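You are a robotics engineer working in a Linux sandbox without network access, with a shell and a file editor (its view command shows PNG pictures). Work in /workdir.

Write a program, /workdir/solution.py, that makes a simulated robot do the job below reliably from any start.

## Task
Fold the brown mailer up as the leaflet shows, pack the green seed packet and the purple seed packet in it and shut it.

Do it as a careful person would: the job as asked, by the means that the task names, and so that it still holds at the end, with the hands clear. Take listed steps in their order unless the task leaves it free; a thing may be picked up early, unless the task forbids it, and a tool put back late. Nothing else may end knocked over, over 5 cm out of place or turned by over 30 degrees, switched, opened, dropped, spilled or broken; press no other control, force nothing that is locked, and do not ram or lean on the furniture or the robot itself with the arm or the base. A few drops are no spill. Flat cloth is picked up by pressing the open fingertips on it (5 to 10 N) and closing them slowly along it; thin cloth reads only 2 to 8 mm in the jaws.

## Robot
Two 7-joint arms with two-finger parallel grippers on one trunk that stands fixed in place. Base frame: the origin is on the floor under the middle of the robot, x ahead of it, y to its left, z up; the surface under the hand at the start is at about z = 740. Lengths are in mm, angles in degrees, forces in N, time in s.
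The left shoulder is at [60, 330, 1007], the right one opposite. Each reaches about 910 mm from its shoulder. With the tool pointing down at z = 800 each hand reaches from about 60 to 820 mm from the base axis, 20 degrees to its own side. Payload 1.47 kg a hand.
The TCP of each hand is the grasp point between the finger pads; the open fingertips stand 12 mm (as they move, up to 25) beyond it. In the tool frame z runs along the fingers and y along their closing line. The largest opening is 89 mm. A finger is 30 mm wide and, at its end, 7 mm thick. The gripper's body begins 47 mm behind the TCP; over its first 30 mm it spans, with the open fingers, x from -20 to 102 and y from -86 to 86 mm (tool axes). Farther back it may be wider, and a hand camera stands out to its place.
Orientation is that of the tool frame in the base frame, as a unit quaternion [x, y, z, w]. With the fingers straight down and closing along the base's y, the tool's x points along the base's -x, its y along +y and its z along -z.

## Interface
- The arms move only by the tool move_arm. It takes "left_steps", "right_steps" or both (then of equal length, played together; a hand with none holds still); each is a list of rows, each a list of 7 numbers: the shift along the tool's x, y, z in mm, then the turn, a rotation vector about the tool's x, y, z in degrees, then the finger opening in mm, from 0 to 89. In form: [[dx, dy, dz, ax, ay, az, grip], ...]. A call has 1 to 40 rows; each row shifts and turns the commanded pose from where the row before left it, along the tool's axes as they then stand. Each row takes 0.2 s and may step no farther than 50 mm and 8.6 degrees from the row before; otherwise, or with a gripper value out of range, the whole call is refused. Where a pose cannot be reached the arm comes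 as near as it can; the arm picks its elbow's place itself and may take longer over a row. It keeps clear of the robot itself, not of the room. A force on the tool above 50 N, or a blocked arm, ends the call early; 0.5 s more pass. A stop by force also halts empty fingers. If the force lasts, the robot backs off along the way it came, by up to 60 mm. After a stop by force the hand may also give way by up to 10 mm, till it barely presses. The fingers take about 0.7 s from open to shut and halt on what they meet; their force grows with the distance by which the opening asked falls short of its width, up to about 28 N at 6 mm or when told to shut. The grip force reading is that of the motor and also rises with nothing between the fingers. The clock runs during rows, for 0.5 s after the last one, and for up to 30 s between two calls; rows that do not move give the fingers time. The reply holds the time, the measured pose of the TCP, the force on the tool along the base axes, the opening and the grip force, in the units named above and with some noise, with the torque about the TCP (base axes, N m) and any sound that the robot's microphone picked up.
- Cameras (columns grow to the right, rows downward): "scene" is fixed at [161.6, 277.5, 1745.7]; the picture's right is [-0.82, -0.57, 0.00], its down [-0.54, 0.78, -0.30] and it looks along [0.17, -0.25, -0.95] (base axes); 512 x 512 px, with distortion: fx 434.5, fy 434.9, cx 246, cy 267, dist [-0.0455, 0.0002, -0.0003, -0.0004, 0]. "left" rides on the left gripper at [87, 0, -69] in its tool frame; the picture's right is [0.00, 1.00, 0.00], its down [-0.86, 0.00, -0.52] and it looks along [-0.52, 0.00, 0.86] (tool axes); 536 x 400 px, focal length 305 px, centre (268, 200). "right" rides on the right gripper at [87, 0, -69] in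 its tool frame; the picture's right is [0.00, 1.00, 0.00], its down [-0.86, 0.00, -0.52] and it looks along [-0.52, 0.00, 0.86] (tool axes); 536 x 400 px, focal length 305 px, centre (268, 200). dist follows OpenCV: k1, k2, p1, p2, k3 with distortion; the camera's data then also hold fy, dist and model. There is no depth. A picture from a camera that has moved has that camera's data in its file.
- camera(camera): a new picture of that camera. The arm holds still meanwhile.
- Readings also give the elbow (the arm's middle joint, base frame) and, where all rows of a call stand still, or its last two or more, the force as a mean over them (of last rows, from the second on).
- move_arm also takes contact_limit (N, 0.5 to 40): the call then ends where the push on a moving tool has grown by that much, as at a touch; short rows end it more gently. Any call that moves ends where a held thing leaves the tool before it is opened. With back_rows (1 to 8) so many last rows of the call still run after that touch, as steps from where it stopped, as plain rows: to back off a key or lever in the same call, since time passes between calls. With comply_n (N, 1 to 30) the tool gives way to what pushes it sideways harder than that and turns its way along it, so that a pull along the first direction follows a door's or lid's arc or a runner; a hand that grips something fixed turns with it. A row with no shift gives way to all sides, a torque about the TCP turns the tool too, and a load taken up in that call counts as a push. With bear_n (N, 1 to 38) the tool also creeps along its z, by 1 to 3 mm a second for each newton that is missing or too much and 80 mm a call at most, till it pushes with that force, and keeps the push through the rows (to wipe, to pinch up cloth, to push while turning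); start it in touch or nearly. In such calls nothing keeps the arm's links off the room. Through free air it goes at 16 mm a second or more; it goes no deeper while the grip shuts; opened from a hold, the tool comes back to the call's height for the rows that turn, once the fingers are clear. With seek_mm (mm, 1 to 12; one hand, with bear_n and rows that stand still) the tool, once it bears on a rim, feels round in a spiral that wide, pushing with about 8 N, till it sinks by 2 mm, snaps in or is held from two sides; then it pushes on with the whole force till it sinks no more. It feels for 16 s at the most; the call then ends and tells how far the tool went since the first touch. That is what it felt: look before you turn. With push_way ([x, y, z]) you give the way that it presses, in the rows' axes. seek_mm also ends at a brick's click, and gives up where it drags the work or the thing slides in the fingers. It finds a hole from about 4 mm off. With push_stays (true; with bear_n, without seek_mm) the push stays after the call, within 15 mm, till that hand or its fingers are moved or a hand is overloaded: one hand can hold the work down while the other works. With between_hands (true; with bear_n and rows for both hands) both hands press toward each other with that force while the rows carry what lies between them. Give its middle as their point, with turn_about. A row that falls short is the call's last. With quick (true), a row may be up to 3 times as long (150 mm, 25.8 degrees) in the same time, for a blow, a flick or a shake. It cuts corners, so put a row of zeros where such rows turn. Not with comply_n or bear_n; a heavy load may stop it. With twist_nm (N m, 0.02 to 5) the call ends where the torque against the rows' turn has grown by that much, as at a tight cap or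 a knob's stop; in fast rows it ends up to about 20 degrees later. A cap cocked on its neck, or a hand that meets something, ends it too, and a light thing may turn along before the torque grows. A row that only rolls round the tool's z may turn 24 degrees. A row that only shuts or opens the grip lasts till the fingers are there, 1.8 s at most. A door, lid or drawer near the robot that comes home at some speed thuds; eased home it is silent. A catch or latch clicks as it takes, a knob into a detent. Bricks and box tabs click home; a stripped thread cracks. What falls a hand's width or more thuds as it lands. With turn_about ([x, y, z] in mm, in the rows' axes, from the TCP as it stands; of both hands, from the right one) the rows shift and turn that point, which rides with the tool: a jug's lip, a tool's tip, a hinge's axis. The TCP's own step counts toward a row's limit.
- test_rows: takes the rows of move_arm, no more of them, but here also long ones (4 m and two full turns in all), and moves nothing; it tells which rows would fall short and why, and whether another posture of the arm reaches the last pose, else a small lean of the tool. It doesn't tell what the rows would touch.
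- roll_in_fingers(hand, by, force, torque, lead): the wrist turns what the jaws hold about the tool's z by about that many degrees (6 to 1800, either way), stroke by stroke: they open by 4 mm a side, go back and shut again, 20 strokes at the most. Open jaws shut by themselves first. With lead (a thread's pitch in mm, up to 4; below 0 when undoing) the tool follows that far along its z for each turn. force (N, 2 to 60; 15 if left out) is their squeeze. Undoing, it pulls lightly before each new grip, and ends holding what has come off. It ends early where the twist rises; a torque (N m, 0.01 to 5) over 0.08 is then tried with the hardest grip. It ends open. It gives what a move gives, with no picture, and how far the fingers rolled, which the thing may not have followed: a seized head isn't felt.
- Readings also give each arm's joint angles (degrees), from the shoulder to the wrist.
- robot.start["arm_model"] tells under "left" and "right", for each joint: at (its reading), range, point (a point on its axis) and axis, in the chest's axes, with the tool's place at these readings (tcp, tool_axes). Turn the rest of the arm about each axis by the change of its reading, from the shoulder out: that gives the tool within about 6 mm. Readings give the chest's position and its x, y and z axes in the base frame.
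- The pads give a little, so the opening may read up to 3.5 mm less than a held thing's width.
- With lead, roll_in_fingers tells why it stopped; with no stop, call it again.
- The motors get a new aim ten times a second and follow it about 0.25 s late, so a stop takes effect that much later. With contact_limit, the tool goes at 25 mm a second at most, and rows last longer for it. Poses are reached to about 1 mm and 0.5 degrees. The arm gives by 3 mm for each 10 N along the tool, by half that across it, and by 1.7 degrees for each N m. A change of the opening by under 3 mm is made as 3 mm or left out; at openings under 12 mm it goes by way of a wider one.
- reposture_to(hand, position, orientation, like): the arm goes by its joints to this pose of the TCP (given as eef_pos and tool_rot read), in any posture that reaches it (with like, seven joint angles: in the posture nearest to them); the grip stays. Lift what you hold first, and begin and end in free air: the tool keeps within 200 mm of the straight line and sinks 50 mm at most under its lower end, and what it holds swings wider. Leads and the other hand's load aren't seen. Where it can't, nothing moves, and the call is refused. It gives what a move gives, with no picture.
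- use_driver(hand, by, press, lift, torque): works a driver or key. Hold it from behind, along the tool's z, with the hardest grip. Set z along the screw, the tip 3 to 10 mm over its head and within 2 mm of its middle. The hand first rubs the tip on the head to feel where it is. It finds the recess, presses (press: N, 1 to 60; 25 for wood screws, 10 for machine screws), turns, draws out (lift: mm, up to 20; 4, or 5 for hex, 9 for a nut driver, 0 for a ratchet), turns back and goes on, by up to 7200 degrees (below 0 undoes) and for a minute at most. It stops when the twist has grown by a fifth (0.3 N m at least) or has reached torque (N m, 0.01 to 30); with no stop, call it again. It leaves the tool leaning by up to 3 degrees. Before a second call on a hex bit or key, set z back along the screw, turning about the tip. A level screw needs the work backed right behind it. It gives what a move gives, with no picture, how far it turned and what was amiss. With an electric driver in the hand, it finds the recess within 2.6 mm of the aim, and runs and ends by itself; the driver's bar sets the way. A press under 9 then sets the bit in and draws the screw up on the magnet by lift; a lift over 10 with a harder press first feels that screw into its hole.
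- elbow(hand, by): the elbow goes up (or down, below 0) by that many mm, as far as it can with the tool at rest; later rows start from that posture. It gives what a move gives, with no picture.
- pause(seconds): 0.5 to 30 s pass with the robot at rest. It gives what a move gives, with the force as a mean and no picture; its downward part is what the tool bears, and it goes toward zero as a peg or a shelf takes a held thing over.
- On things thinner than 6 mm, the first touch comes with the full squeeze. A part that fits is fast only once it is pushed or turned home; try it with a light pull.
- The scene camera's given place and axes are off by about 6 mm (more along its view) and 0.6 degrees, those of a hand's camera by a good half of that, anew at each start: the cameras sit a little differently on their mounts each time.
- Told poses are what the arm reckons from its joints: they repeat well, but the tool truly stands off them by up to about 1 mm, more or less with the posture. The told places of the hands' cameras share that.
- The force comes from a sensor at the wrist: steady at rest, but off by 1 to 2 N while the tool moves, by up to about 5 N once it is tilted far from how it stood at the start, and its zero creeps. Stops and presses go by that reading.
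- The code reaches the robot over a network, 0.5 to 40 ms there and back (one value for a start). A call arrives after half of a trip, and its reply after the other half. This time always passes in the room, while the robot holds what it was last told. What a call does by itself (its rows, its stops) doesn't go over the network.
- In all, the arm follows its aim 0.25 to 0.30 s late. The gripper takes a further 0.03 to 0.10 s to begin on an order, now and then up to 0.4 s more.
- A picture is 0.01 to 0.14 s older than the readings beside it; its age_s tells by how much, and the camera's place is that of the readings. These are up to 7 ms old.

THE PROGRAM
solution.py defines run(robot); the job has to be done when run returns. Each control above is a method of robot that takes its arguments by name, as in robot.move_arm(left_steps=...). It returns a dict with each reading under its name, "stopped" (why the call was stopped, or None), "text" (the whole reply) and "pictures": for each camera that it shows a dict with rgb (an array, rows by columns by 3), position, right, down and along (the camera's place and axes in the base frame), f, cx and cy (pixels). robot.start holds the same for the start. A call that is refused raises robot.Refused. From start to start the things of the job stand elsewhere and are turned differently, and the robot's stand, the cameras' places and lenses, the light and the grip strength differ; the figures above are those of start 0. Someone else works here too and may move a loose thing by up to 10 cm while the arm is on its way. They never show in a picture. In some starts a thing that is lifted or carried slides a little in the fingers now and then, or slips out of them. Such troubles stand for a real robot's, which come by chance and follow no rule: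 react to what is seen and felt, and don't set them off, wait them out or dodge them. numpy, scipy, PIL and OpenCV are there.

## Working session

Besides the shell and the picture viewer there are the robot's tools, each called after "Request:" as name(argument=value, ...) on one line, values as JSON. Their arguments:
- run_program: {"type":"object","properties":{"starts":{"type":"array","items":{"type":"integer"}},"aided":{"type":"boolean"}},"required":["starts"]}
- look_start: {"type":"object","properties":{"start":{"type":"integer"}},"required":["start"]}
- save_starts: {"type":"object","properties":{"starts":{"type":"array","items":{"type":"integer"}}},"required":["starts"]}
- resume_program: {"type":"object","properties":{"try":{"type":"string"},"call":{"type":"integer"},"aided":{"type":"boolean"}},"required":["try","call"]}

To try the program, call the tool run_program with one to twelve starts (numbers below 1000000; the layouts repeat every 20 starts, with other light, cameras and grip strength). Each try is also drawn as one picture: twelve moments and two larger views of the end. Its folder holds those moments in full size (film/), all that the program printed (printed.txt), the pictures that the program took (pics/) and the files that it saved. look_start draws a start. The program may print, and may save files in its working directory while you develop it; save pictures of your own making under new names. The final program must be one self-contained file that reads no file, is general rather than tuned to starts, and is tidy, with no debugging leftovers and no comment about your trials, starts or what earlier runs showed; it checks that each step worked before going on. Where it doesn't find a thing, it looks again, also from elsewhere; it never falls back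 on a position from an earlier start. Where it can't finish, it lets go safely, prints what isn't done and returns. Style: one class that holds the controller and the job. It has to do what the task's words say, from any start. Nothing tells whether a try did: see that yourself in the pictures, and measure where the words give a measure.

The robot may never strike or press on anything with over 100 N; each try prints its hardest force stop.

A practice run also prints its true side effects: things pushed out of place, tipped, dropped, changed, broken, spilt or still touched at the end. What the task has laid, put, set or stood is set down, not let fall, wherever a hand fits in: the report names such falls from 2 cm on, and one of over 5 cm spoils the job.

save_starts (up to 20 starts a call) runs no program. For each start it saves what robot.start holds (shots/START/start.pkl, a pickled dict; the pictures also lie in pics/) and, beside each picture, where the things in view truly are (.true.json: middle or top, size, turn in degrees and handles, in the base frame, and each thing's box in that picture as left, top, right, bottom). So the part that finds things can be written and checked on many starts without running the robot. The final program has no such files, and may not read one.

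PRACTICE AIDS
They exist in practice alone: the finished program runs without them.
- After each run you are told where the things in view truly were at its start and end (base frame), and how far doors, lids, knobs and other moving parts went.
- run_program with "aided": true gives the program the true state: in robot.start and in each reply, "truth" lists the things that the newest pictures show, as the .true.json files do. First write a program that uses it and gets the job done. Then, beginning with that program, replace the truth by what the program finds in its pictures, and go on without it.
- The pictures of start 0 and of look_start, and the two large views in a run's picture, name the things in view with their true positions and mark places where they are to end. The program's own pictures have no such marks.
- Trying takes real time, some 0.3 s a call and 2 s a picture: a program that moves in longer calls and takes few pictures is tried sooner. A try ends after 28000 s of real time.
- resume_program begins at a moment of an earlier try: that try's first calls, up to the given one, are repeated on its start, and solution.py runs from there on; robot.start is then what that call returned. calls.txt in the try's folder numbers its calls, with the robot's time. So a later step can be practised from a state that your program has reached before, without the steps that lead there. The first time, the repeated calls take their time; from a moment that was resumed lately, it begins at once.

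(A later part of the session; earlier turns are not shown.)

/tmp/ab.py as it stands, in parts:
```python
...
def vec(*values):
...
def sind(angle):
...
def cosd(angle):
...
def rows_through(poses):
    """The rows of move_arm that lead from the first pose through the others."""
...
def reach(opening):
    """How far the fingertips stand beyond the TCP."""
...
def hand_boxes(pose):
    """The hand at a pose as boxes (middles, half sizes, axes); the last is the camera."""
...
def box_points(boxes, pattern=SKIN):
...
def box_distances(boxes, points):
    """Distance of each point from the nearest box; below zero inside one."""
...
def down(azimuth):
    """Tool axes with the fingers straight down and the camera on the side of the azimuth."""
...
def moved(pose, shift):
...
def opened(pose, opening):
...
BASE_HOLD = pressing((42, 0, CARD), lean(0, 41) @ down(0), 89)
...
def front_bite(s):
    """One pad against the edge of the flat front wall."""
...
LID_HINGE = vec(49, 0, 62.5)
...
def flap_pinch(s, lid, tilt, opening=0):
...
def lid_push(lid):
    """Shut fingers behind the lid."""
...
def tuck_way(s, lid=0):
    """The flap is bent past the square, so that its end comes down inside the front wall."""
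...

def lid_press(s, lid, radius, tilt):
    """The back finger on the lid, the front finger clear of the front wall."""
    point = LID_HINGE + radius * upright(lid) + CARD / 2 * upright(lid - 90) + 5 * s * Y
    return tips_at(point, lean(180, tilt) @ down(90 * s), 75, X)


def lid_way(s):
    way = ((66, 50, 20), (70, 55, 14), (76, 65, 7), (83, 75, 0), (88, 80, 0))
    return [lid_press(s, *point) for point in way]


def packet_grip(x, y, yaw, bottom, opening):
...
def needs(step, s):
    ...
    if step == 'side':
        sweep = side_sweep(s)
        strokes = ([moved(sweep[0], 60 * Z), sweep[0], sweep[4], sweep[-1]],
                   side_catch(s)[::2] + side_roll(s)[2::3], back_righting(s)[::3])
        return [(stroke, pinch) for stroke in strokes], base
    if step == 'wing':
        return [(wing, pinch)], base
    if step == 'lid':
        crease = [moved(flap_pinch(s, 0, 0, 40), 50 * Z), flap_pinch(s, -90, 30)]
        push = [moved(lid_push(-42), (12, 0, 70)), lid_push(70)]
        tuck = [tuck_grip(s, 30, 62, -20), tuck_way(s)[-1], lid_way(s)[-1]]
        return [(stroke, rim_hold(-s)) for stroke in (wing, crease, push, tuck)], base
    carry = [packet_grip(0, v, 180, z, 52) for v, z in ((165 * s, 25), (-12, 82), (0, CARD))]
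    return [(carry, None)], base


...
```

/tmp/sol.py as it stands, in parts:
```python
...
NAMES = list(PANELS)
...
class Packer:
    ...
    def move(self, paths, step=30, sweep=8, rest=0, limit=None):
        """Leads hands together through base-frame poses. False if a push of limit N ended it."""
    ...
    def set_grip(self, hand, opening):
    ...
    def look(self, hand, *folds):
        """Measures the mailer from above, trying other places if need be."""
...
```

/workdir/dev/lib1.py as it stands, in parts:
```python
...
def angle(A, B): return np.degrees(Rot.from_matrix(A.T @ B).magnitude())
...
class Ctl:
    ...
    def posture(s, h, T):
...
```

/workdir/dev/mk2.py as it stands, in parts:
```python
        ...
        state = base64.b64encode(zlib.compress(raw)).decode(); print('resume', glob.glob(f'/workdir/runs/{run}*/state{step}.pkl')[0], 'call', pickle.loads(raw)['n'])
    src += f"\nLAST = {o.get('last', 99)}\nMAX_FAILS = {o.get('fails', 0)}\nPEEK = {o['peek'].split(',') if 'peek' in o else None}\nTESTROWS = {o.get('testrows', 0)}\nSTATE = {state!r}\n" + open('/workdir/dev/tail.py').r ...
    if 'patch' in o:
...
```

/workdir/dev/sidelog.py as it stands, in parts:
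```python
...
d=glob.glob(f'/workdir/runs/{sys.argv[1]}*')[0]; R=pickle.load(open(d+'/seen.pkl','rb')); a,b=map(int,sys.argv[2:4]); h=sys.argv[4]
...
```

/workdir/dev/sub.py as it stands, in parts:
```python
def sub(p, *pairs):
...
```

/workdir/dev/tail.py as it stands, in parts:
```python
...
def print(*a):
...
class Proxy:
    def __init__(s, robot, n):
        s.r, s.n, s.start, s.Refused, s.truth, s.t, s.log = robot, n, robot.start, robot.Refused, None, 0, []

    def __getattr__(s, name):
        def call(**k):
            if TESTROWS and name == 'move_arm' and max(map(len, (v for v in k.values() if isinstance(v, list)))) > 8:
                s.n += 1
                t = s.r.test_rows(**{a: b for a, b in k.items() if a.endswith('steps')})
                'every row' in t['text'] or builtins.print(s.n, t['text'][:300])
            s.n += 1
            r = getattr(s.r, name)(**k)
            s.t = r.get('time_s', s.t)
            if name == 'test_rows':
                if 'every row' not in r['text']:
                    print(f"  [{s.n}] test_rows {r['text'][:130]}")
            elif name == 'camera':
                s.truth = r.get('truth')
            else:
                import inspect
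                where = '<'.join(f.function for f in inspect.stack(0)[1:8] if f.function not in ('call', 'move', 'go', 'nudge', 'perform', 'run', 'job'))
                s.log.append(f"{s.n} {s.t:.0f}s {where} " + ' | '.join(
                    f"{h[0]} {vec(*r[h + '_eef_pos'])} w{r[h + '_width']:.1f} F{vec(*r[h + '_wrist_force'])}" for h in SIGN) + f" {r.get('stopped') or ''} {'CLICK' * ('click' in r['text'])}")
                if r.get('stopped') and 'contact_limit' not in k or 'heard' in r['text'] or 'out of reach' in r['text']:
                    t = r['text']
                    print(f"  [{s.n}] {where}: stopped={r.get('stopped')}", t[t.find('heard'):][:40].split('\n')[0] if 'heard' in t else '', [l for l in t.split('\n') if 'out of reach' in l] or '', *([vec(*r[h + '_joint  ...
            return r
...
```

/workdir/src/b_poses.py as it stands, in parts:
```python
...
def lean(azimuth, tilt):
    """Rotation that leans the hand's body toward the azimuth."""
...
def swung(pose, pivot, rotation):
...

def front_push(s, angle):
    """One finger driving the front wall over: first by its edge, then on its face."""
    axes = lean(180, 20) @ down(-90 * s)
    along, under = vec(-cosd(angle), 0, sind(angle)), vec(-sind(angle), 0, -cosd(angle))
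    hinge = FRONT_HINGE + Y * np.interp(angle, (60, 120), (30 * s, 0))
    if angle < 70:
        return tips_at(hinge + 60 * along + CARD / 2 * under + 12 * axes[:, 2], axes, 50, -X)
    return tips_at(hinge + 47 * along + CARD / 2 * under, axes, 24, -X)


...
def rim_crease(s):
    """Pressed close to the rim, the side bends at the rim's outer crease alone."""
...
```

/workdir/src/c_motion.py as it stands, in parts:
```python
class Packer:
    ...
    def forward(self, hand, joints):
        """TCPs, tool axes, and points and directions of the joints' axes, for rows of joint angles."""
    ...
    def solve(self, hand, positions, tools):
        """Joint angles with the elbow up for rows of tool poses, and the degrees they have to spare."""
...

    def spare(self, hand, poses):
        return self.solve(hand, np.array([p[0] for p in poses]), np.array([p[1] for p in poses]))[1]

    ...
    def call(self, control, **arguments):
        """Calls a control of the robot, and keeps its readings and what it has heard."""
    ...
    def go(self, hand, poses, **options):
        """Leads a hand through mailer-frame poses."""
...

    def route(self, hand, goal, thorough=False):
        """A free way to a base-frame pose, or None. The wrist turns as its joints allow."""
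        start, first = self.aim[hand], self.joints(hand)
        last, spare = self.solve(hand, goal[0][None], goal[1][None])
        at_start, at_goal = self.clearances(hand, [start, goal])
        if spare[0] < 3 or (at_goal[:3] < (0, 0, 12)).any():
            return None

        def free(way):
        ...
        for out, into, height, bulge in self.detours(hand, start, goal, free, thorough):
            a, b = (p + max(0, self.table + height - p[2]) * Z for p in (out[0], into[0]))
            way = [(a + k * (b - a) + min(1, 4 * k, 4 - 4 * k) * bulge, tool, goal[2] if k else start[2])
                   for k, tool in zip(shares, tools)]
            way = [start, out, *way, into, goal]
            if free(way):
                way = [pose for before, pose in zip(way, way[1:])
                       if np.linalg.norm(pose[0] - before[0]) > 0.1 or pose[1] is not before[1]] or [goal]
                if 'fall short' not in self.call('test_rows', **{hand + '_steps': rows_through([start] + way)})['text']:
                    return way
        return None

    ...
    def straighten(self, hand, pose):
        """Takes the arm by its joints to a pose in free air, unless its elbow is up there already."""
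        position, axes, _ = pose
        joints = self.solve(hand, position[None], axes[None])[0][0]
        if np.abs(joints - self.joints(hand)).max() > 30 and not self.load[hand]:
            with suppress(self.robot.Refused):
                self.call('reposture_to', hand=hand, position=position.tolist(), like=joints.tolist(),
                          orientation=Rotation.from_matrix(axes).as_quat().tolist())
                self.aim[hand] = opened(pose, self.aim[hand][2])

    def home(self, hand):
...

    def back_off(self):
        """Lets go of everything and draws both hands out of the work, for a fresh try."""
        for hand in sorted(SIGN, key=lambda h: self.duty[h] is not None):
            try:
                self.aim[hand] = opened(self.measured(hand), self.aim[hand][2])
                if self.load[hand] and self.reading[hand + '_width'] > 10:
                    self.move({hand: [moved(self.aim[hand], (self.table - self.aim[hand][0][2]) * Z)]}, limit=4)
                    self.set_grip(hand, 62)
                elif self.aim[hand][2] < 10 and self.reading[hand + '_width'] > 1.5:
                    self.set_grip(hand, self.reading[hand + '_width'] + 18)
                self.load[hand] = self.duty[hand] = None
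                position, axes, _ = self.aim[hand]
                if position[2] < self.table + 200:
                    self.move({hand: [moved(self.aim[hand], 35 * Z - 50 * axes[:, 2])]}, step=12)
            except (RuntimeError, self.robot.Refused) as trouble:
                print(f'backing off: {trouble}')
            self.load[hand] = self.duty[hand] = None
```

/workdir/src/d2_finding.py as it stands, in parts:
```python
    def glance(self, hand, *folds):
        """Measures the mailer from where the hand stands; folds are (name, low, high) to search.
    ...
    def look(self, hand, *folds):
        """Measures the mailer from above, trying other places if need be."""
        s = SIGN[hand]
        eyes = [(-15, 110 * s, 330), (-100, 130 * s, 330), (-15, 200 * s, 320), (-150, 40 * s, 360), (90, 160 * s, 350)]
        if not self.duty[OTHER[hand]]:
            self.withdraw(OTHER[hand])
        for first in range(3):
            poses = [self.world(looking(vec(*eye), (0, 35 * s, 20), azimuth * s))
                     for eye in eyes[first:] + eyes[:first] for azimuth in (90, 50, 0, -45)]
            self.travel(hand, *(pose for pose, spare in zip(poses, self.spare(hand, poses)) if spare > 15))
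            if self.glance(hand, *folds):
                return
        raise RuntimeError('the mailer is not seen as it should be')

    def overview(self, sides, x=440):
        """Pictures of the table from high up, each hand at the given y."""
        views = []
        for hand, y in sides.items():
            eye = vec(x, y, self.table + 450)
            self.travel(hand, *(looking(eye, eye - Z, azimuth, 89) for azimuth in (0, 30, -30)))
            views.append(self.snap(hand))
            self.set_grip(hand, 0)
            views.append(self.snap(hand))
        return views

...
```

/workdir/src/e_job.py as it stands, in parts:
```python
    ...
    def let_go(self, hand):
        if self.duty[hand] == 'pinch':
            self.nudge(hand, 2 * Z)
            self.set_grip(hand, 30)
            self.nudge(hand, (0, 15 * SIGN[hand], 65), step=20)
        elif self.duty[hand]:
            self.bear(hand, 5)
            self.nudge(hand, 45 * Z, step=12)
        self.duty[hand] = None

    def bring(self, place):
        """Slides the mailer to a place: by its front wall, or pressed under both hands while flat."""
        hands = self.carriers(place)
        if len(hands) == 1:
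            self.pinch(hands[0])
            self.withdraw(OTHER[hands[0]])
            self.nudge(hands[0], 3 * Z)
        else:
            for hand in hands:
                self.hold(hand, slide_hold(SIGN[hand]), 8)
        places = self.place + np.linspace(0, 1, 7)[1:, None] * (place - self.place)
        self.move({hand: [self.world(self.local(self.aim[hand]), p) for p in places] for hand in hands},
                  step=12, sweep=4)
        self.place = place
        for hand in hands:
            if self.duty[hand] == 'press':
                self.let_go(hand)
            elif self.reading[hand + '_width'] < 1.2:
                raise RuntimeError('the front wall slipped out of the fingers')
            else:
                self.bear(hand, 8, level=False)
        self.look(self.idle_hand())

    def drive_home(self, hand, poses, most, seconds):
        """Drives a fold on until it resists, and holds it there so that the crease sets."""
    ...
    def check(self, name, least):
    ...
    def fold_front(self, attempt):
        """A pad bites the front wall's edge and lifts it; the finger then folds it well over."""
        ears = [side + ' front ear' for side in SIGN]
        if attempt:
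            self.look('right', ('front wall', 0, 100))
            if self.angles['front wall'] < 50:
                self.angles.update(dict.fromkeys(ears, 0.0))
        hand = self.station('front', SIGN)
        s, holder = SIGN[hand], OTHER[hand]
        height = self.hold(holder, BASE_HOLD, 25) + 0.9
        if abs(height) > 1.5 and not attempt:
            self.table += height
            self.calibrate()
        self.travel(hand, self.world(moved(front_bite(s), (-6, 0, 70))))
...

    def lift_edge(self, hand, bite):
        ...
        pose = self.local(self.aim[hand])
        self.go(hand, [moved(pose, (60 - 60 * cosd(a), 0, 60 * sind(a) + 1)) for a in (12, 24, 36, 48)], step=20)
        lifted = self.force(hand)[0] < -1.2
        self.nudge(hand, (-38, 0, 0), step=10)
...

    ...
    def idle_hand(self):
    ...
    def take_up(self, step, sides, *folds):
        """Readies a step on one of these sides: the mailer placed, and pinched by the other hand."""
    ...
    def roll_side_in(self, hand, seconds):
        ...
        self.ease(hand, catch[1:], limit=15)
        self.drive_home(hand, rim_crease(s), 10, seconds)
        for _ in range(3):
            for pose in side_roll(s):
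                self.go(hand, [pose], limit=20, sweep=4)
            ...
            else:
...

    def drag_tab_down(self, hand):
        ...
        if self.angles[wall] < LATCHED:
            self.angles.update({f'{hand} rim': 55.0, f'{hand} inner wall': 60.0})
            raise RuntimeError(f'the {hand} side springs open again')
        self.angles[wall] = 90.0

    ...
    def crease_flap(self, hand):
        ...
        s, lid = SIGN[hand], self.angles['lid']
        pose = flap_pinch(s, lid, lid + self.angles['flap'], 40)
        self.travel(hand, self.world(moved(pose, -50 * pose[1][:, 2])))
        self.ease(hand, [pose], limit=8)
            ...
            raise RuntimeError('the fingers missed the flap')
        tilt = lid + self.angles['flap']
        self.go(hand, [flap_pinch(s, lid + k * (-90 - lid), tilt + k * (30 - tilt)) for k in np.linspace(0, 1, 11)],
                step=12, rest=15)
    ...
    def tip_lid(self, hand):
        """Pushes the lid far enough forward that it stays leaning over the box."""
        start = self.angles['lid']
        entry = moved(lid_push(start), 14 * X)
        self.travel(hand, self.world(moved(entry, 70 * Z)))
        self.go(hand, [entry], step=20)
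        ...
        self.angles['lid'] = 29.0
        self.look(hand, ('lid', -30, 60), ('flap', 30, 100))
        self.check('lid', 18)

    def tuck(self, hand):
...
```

```bash
cd /workdir; python - <<'E'
exec(open('/workdir/dev/sub.py').read())
sub('src/b_poses.py',
("def lid_press(s, lid, radius, tilt):","def lid_press(s, lid, radius, tilt, opening=75):"),
("down(90 * s), 75, X)","down(90 * s), opening, X)"),
("""def lid_way(s):
    way = ((66, 50, 20), (70, 55, 14), (76, 65, 7), (83, 75, 0), (88, 80, 0))
""",'''def lid_way(s):
    """The fingers open by degrees, or the lid would spring back before the hand follows it."""
    way = ((65, 53, 20, 49), (66, 53, 19.5, 54), (67, 53, 19, 59), (68, 53, 18, 64), (69, 54, 16, 69), (71, 56, 14),
           (76, 65, 7), (83, 75, 0), (87, 80, 0))
'''),
("""        crease = [moved(flap_pinch(s, 0, 0, 40), 50 * Z), flap_pinch(s, -90, 30)]
        push = [moved(lid_push(-42), (12, 0, 70)), lid_push(70)]
""","""        crease = [moved(flap_pinch(s, 0, 20, 56), (-17, 0, 47)), flap_pinch(s, 0, 0, 56), flap_pinch(s, -90, 30)]
        push = [moved(lid_push(-47), (14, 0, 70)), lid_push(70)]
"""))
sub('src/e_job.py',
("""        pose = flap_pinch(s, lid, lid + self.angles['flap'], 40)
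""","""        tilt = min(lid + self.angles['flap'], 20)
        pose = flap_pinch(s, lid, tilt, 56)
"""),
("""        tilt = lid + self.angles['flap']
        self.go(hand, [flap_pinch(s, lid + k""","""        self.go(hand, [flap_pinch(s, lid + k"""),
("""        self.set_grip(hand, 30)
        self.move({hand: [moved(self.aim[hand], -50 * self.aim[hand][1][:, 2])]})
        self.angles.update({'lid': -40.0, 'flap': 64.0})
        self.look(hand, ('lid', -70, 20), ('flap', 0, 100))
        self.check('flap', 45)
""","""        if self.reading[hand + '_width'] < 1.2:
            raise RuntimeError('the flap slipped out of the fingers')
        self.set_grip(hand, 30)
        self.move({hand: [moved(self.aim[hand], -50 * self.aim[hand][1][:, 2])]})
        self.angles.update({'lid': -42.0, 'flap': 66.0})
"""),
("""        start = self.angles['lid']
        entry = moved(lid_push(start), 14 * X)
""","""        start = max(self.angles['lid'] - 5, -47)
        entry = moved(lid_push(start), 14 * X)
"""),
("""        self.look(hand, ('lid', -30, 60), ('flap', 30, 100))
        self.check('lid', 18)
""","""        self.look(hand, ('lid', -30, 60), ('flap', 0, 100))
        self.check('lid', 18)
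        self.check('flap', 40)
"""))
E
cat src/a_geometry.py src/b_poses.py > /tmp/ab.py; python - <<'E'
exec(open('/tmp/ab.py').read()); np.set_printoptions(precision=1,suppress=True)
def tips(p):
    t=[p[0]+p[1]@vec(0,k*p[2]/2,reach(p[2])) for k in(-1,1)]; t.sort(key=lambda x:x[0]); b=t[1]-LID_HINGE
    return f'tcp {p[0]} w{p[2]:.1f} front {t[0]} back {t[1]} r={np.hypot(b[0],b[2]):.1f} lid={np.degrees(np.arctan2(-b[0],b[2])):.1f}'
W=tuck_way(1)[-1:]+lid_way(1)
for a,p in zip(W,W[1:]): print(tips(p),'| early',tips(opened(a,p[2]))[-8:])
H=hand_boxes(BASE_HOLD)
for a in (0,12,24,36,48):
    p=moved(front_bite(-1),(3+60-60*cosd(a),0,60*sind(a)+1)); B=hand_boxes(p)
    P=box_points(B); d=box_distances(H,P); Q=box_points(H); e=box_distances(B,Q)
    print(a,d.min().round(1),P[d.argmin()],e.min().round(1),Q[e.argmin()])
E
python dev/sidelog.py 070_start113 84 100 r | cut -c1-120; grep -n "force" runs/070_start113/notes.txt | cut -c1-260
```

```text
tcp [-29.2   5.   99.3] w49.0 front [-44.4   5.   69.5] back [ 1.6  5.  86.3] r=53.0 lid=63.4 | early lid=59.9
tcp [-31.6   5.   97.1] w54.0 front [-49.7   5.   67.4] back [ 1.2  5.  85.4] r=53.0 lid=64.4 | early lid=60.8
tcp [-33.9   5.   94.9] w59.0 front [-55.    5.   65.4] back [ 0.8  5.  84.6] r=53.0 lid=65.4 | early lid=61.7
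tcp [-36.2   5.   92.8] w64.0 front [-60.4   5.   64. ] back [ 0.4  5.  83.7] r=53.0 lid=66.4 | early lid=62.6
tcp [-39.2   5.   91.7] w69.0 front [-67.2   5.   64.2] back [-0.9  5.  83.3] r=54.0 lid=67.4 | early lid=63.5
tcp [-44.    5.   89.6] w75.0 front [-76.2   5.   64. ] back [-3.5  5.  82.2] r=56.0 lid=69.5 | early lid=63.9
tcp [-53.   5.  92.] w75.0 front [-88.1   5.   70.5] back [-13.7   5.   79.7] r=65.0 lid=74.7 | early lid=69.5
tcp [-62.8   5.   90.2] w75.0 front [-100.3    5.    73.1] back [-25.3   5.   73.1] r=75.0 lid=81.9 | early lid=74.7
tcp [-68.3   5.   85.2] w75.0 front [-105.8    5.    68.2] back [-30.8   5.   68.2] r=80.0 lid=85.9 | early lid=81.9
0 24.8 [ -5.8 -45.5  22.4] 24.8 [ 19.  -44.5  23. ]
12 23.3 [ -4.1 -45.5  25.9] 23.3 [ 19.  -44.5  23. ]
24 23.4 [ 27.1 -23.  107.6] 23.4 [ 45.9 -17.  120.2]
36 14.0 [ 33.4 -23.  118.5] 14.0 [ 45.9 -17.  120.2]
48 9.8 [ 38.6 -23.  122.9] 9.6 [ 45.9 -17.  120.2]
84 113s snap<snap<glance<g [-72.8 -29.1  84.1] w88.8 F[-0.3 -0.2 -0.3] (F[-3.7  3.9 26.2])  
86 114s lift_edge<<genexpr [-70.8 -30.2  18.9] w88.8 F[-0.6 -0.3 -0.1] (F[-3.6  3.8 26.1])  
87 116s lift_edge<<genexpr [-69.7 -30.4  14.3] w88.8 F[-0.2 -1.8  2.4] (F[-3.5  3.8 26.2])  
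88 116s lift_edge<<genexpr [-65.4 -30.6  14.2] w88.8 F[-1.8 -0.2  2.8] (F[-3.6  3.8 26.2])  
89 117s lift_edge<<genexpr [-64.8 -30.2  14. ] w88.8 F[-4.6 -1.3  3.9] (F[-3.4  3.6 26. ])  
90 118s lift_edge<<genexpr [-64.7 -30.1  14. ] w89.2 F[-6.4 -0.3  2.8] (F[-3.2  3.4 25.9])  
91 119s lift_edge<<genexpr [-64.4 -30.6  13.8] w89.2 F[-9.3 -1.   4.1] (F[-2.6  3.3 25.5])  
92 119s lift_edge<<genexpr [-63.4 -30.9  13.8] w89.2 F[-10.5  -1.4   2.9] (F[-0.6  2.4 24.6])  
93 120s lift_edge<<genexpr [-62.6 -31.1  13.6] w89.2 F[-12.   -2.1   3.5] (F[ 0.4  2.  23.9])  
94 121s lift_edge<<genexpr [-61.7 -31.   13.8] w89.2 F[-12.8  -2.    3.6] (F[ 1.3  1.8 23.4])  
95 122s lift_edge<<genexpr [-61.6 -31.   13.8] w89.2 F[-12.7  -2.1   3.7] (F[ 1.4  1.8 23.3])  
96 122s lift_edge<<genexpr [-61.1 -31.4  13.8] w89.2 F[-12.2  -1.6   1.8] (F[ 2.   1.7 23.1])  
97 123s lift_edge<<genexpr [-57.6 -31.9  21.9] w88.8 F[-0.6 -0.3  0.2] (F[1.2 1.4 4.3]) STOP 
98 126s back_off<back_off [-59.8 -31.6 106.9] w88.8 F[-0.3 -0.2 -0.1] (F[0.4 1.4 3.2])  
99 128s back_off<back_off [-59.9 -31.6 106.5] w88.8 F[-0.3 -0.1 -0.1] (F[0.1 0.8 1.5])  
10:  [97] lift_edge<<genexpr><fold_front: stopped=stopped in row 3 (left hand): the force on the tool passed its limit at 50 N (the readings are from after the stop); the commanded pose is now the measured one  
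11:fold the front wall up: stopped in row 3 (left hand): the force on the tool passed its limit at 50 N (the readings are from after the stop); the commanded pose is now the measured one
```

```bash
cd /workdir; python - <<'E'
exec(open('/workdir/dev/sub.py').read())
sub('src/b_poses.py',
('''def front_push(s, angle):''','''def edge_raised(bite, angle):
    """The bite with the front wall lifted; the hand leans back, away from the one that holds."""
    edge = bite[0] - vec(44.5, 0, reach(89))
    return moved(swung(bite, edge, lean(180, angle / 5)), (60 - 60 * cosd(angle), 0, 60 * sind(angle) + 1))


def front_push(s, angle):'''))
sub('src/e_job.py',
("""        self.go(hand, [moved(pose, (60 - 60 * cosd(a), 0, 60 * sind(a) + 1)) for a in (12, 24, 36, 48)], step=20)
""","""        self.go(hand, [edge_raised(pose, a) for a in (12, 24, 36, 48)], step=20)
"""),
("""        if attempt:
            self.look(self.idle_hand(), *((f'{side} {part}', 0, 100) for side in sides for part in ('wall', 'inner wall')))
        begun = [side for side in sides if self.angles[f'{side} wall'] > 30]
        hand = self.take_up('side', begun or sides)
""","""        folds = [('wall', 0, 94), ('inner wall', 0, 100)] * 2 if attempt else []
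        if attempt:
            self.look(self.idle_hand(), *((f'{side} {name}', *span) for side in sides for name, *span in folds))
        begun = [side for side in sides if self.angles[f'{side} wall'] > 30]
        hand = self.take_up('side', begun or sides, *folds)
"""),
("""        self.drive_home(hand, rim_crease(s), 10, seconds)
""","""        self.drive_home(hand, rim_crease(s), 10, seconds)
        self.angles.update({f'{hand} wall': 52.0, f'{hand} rim': 56.0, f'{hand} inner wall': 30.0})
"""),
("""            self.angles.update({f'{hand} rim': 55.0, f'{hand} inner wall': 60.0})
""","""            self.angles.update({f'{hand} rim': 56.0, f'{hand} inner wall': 60.0})
"""))
sub('src/d2_finding.py',
("""            if self.glance(hand, *folds):
                return
        raise""","""            if self.glance(hand, *folds) or (first and self.glance(hand, *self.loose_folds(), *folds)):
                return
        raise"""),
('''    def overview(self''','''    def loose_folds(self):
        """(name, low, high) of each fold that is bent and that nothing holds at its angle."""
        return [(name, self.angles[name] - 30, min(self.angles[name] + 30, 110)) for name in NAMES
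                if abs(self.angles[name]) > 10 and name not in self.locked]

    def overview(self'''))
sub('src/c_motion.py',
("""                position, axes, _ = self.aim[hand]
                if position[2] < self.table + 200:
                    self.move({hand: [moved(self.aim[hand], 35 * Z - 50 * axes[:, 2])]}, step=12)
""","""                if self.aim[hand][0][2] < self.table + 200:
                    self.draw_out(hand)
                self.unwind(hand)
"""),
('''    def back_off(self):''','''    def draw_out(self, hand):
        """Draws a hand back and up; if a joint is at its limit, the wrist turns away from that meanwhile."""
        position, axes, opening = self.aim[hand]
        joints = self.joints(hand) + vec(0, 0.15, 0.3)[:, None] * (self.posture(hand, self.home(hand)) - self.joints(hand))
        goals = [(position + 35 * Z - 50 * axes[:, 2], tool, opening) for tool in self.forward(hand, joints)[1]]
        self.move({hand: [next((goal for goal in goals if self.reaches(hand, [goal])), goals[-1])]}, step=12)

    def unwind(self, hand):
        """Takes an arm whose elbow has swung round up and home."""
        if np.abs(self.posture(hand, self.aim[hand]) - self.joints(hand)).max() > 30:
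            for _ in range(3):
                if self.aim[hand][0][2] < self.table + 270:
                    self.draw_out(hand)
            self.straighten(hand, self.home(hand))

    def back_off(self):'''),
("""                if 'fall short' not in self.call('test_rows', **{hand + '_steps': rows_through([start] + way)})['text']:
""","""                if self.reaches(hand, way):
"""),
('''    def route(self''','''    def reaches(self, hand, way):
        """Whether the arm, as it stands, can follow these base-frame poses."""
        rows = rows_through([self.aim[hand]] + way)
        return 'fall short' not in self.call('test_rows', **{hand + '_steps': rows})['text']

    def route(self'''),
("""        joints = self.solve(hand, position[None], axes[None])[0][0]
""","""        joints = self.posture(hand, pose)
"""),
('''    def spare(self''','''    def posture(self, hand, pose):
        return self.solve(hand, pose[0][None], pose[1][None])[0][0]

    def spare(self'''))
sub('dev/tail.py',
("""            r = getattr(s.r, name)(**k)
""","""            try:
                r = getattr(s.r, name)(**k)
            except s.Refused as e:
                s.n -= 1; print(f'[{s.n}] REFUSED {name} {str(e)[:200]}', vec(*k.get('like', [])), vec(*s.last[k['hand'] + '_joint angles']) if 'like' in k else ''); raise
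            s.last = r if 'left_eef_pos' in r else getattr(s, 'last')
"""),
("s.r, s.n, s.start, s.Refused, s.truth, s.t, s.log = robot, n, robot.start, robot.Refused, None, 0, []","s.r, s.n, s.start, s.Refused, s.truth, s.t, s.log, s.last = robot, n, robot.start, robot.Refused, None, 0, [], robot.start"))
E
grep -n "test_rows" dev/dry2.py | head -3; bash dev/dryall.sh 2 12 6 1 15 9; python dev/mk2.py fails=4
```

```text
35:    def test_rows(s, **k): return {'text': ''}
--- 2 [457 101 26] [460 130 10]lr front:r back:l ears:r ears:l [460 160 -10]r side:r [535 -5 30]l side:l [550 -5 50]r pack:r pack:r [550 40 10]r lid:l wing:r lid:l {obst: (-34, call<set_grip<pick)} t=756 cpu=32
--- 6 [354 115 -20] IK right 1 10 [ 58.7 22.8 0 127.3 -35.6 6.3 -136.6] [call, move, stand_side_up, fold_side]
 [355 100 -20]lr front:r [355 100 0]l back:l [370 100 0]l ears:r [400 100 0]l ears:l [475 100 -20]r side:r [400 175 -40]l side:l pack:r pack:r [430 100 10]l lid:r wing:l lid:r {} t=783 cpu=34
--- 15 [470 44 61] [385 40 20]lr front:l [415 40 10]r back:l [430 70 0]l ears:r [445 55 0]l ears:l [475 85 -20]r side:r [535 -5 30]l side:l [550 70 10]r pack:r pack:r [550 55 10]l lid:l wing:r lid:l {} t=807 cpu=31
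--- 12 [486 199 -30] [460 220 10]lr front:r [460 205 0]l back:l ears:r ears:l [430 220 -10]r side:r [475 220 -40]l side:l pack:r pack:r [430 100 10]l lid:r wing:l lid:r {obst: (-25, call<stand_side_up<fold_side)} t=770 cpu=35
--- 1 [348 59 -11] IK right 1 3 [ 22.8 58 0 22.7 14.7 113.3 137.1] [call, move, travel, travel]
 front:r [355 55 0]l back:l [355 70 0]l ears:r [385 55 -10]l ears:l PARK[ 435 -174 238]->[ 395.6 -258.8 12 ] [520 100 -20]l side:r [550 -20 30]l side:l [550 70 10]r pack:r pack:r [490 25 10]l lid:r wing:l lid:r {} t=800 cpu=39
--- 9 [308 130 12] [325 130 10]lr front:r [340 130 0]r back:l [370 85 -10]l ears:r [400 100 0]l ears:l [400 205 -40]l side:l [400 205 -10]l side:r pack:r pack:r [400 115 20]l lid:r wing:l lid:r {arm: (4, call<set_grip<pinch), obst: (-84, call<pick<pack)} t=811 cpu=32
```

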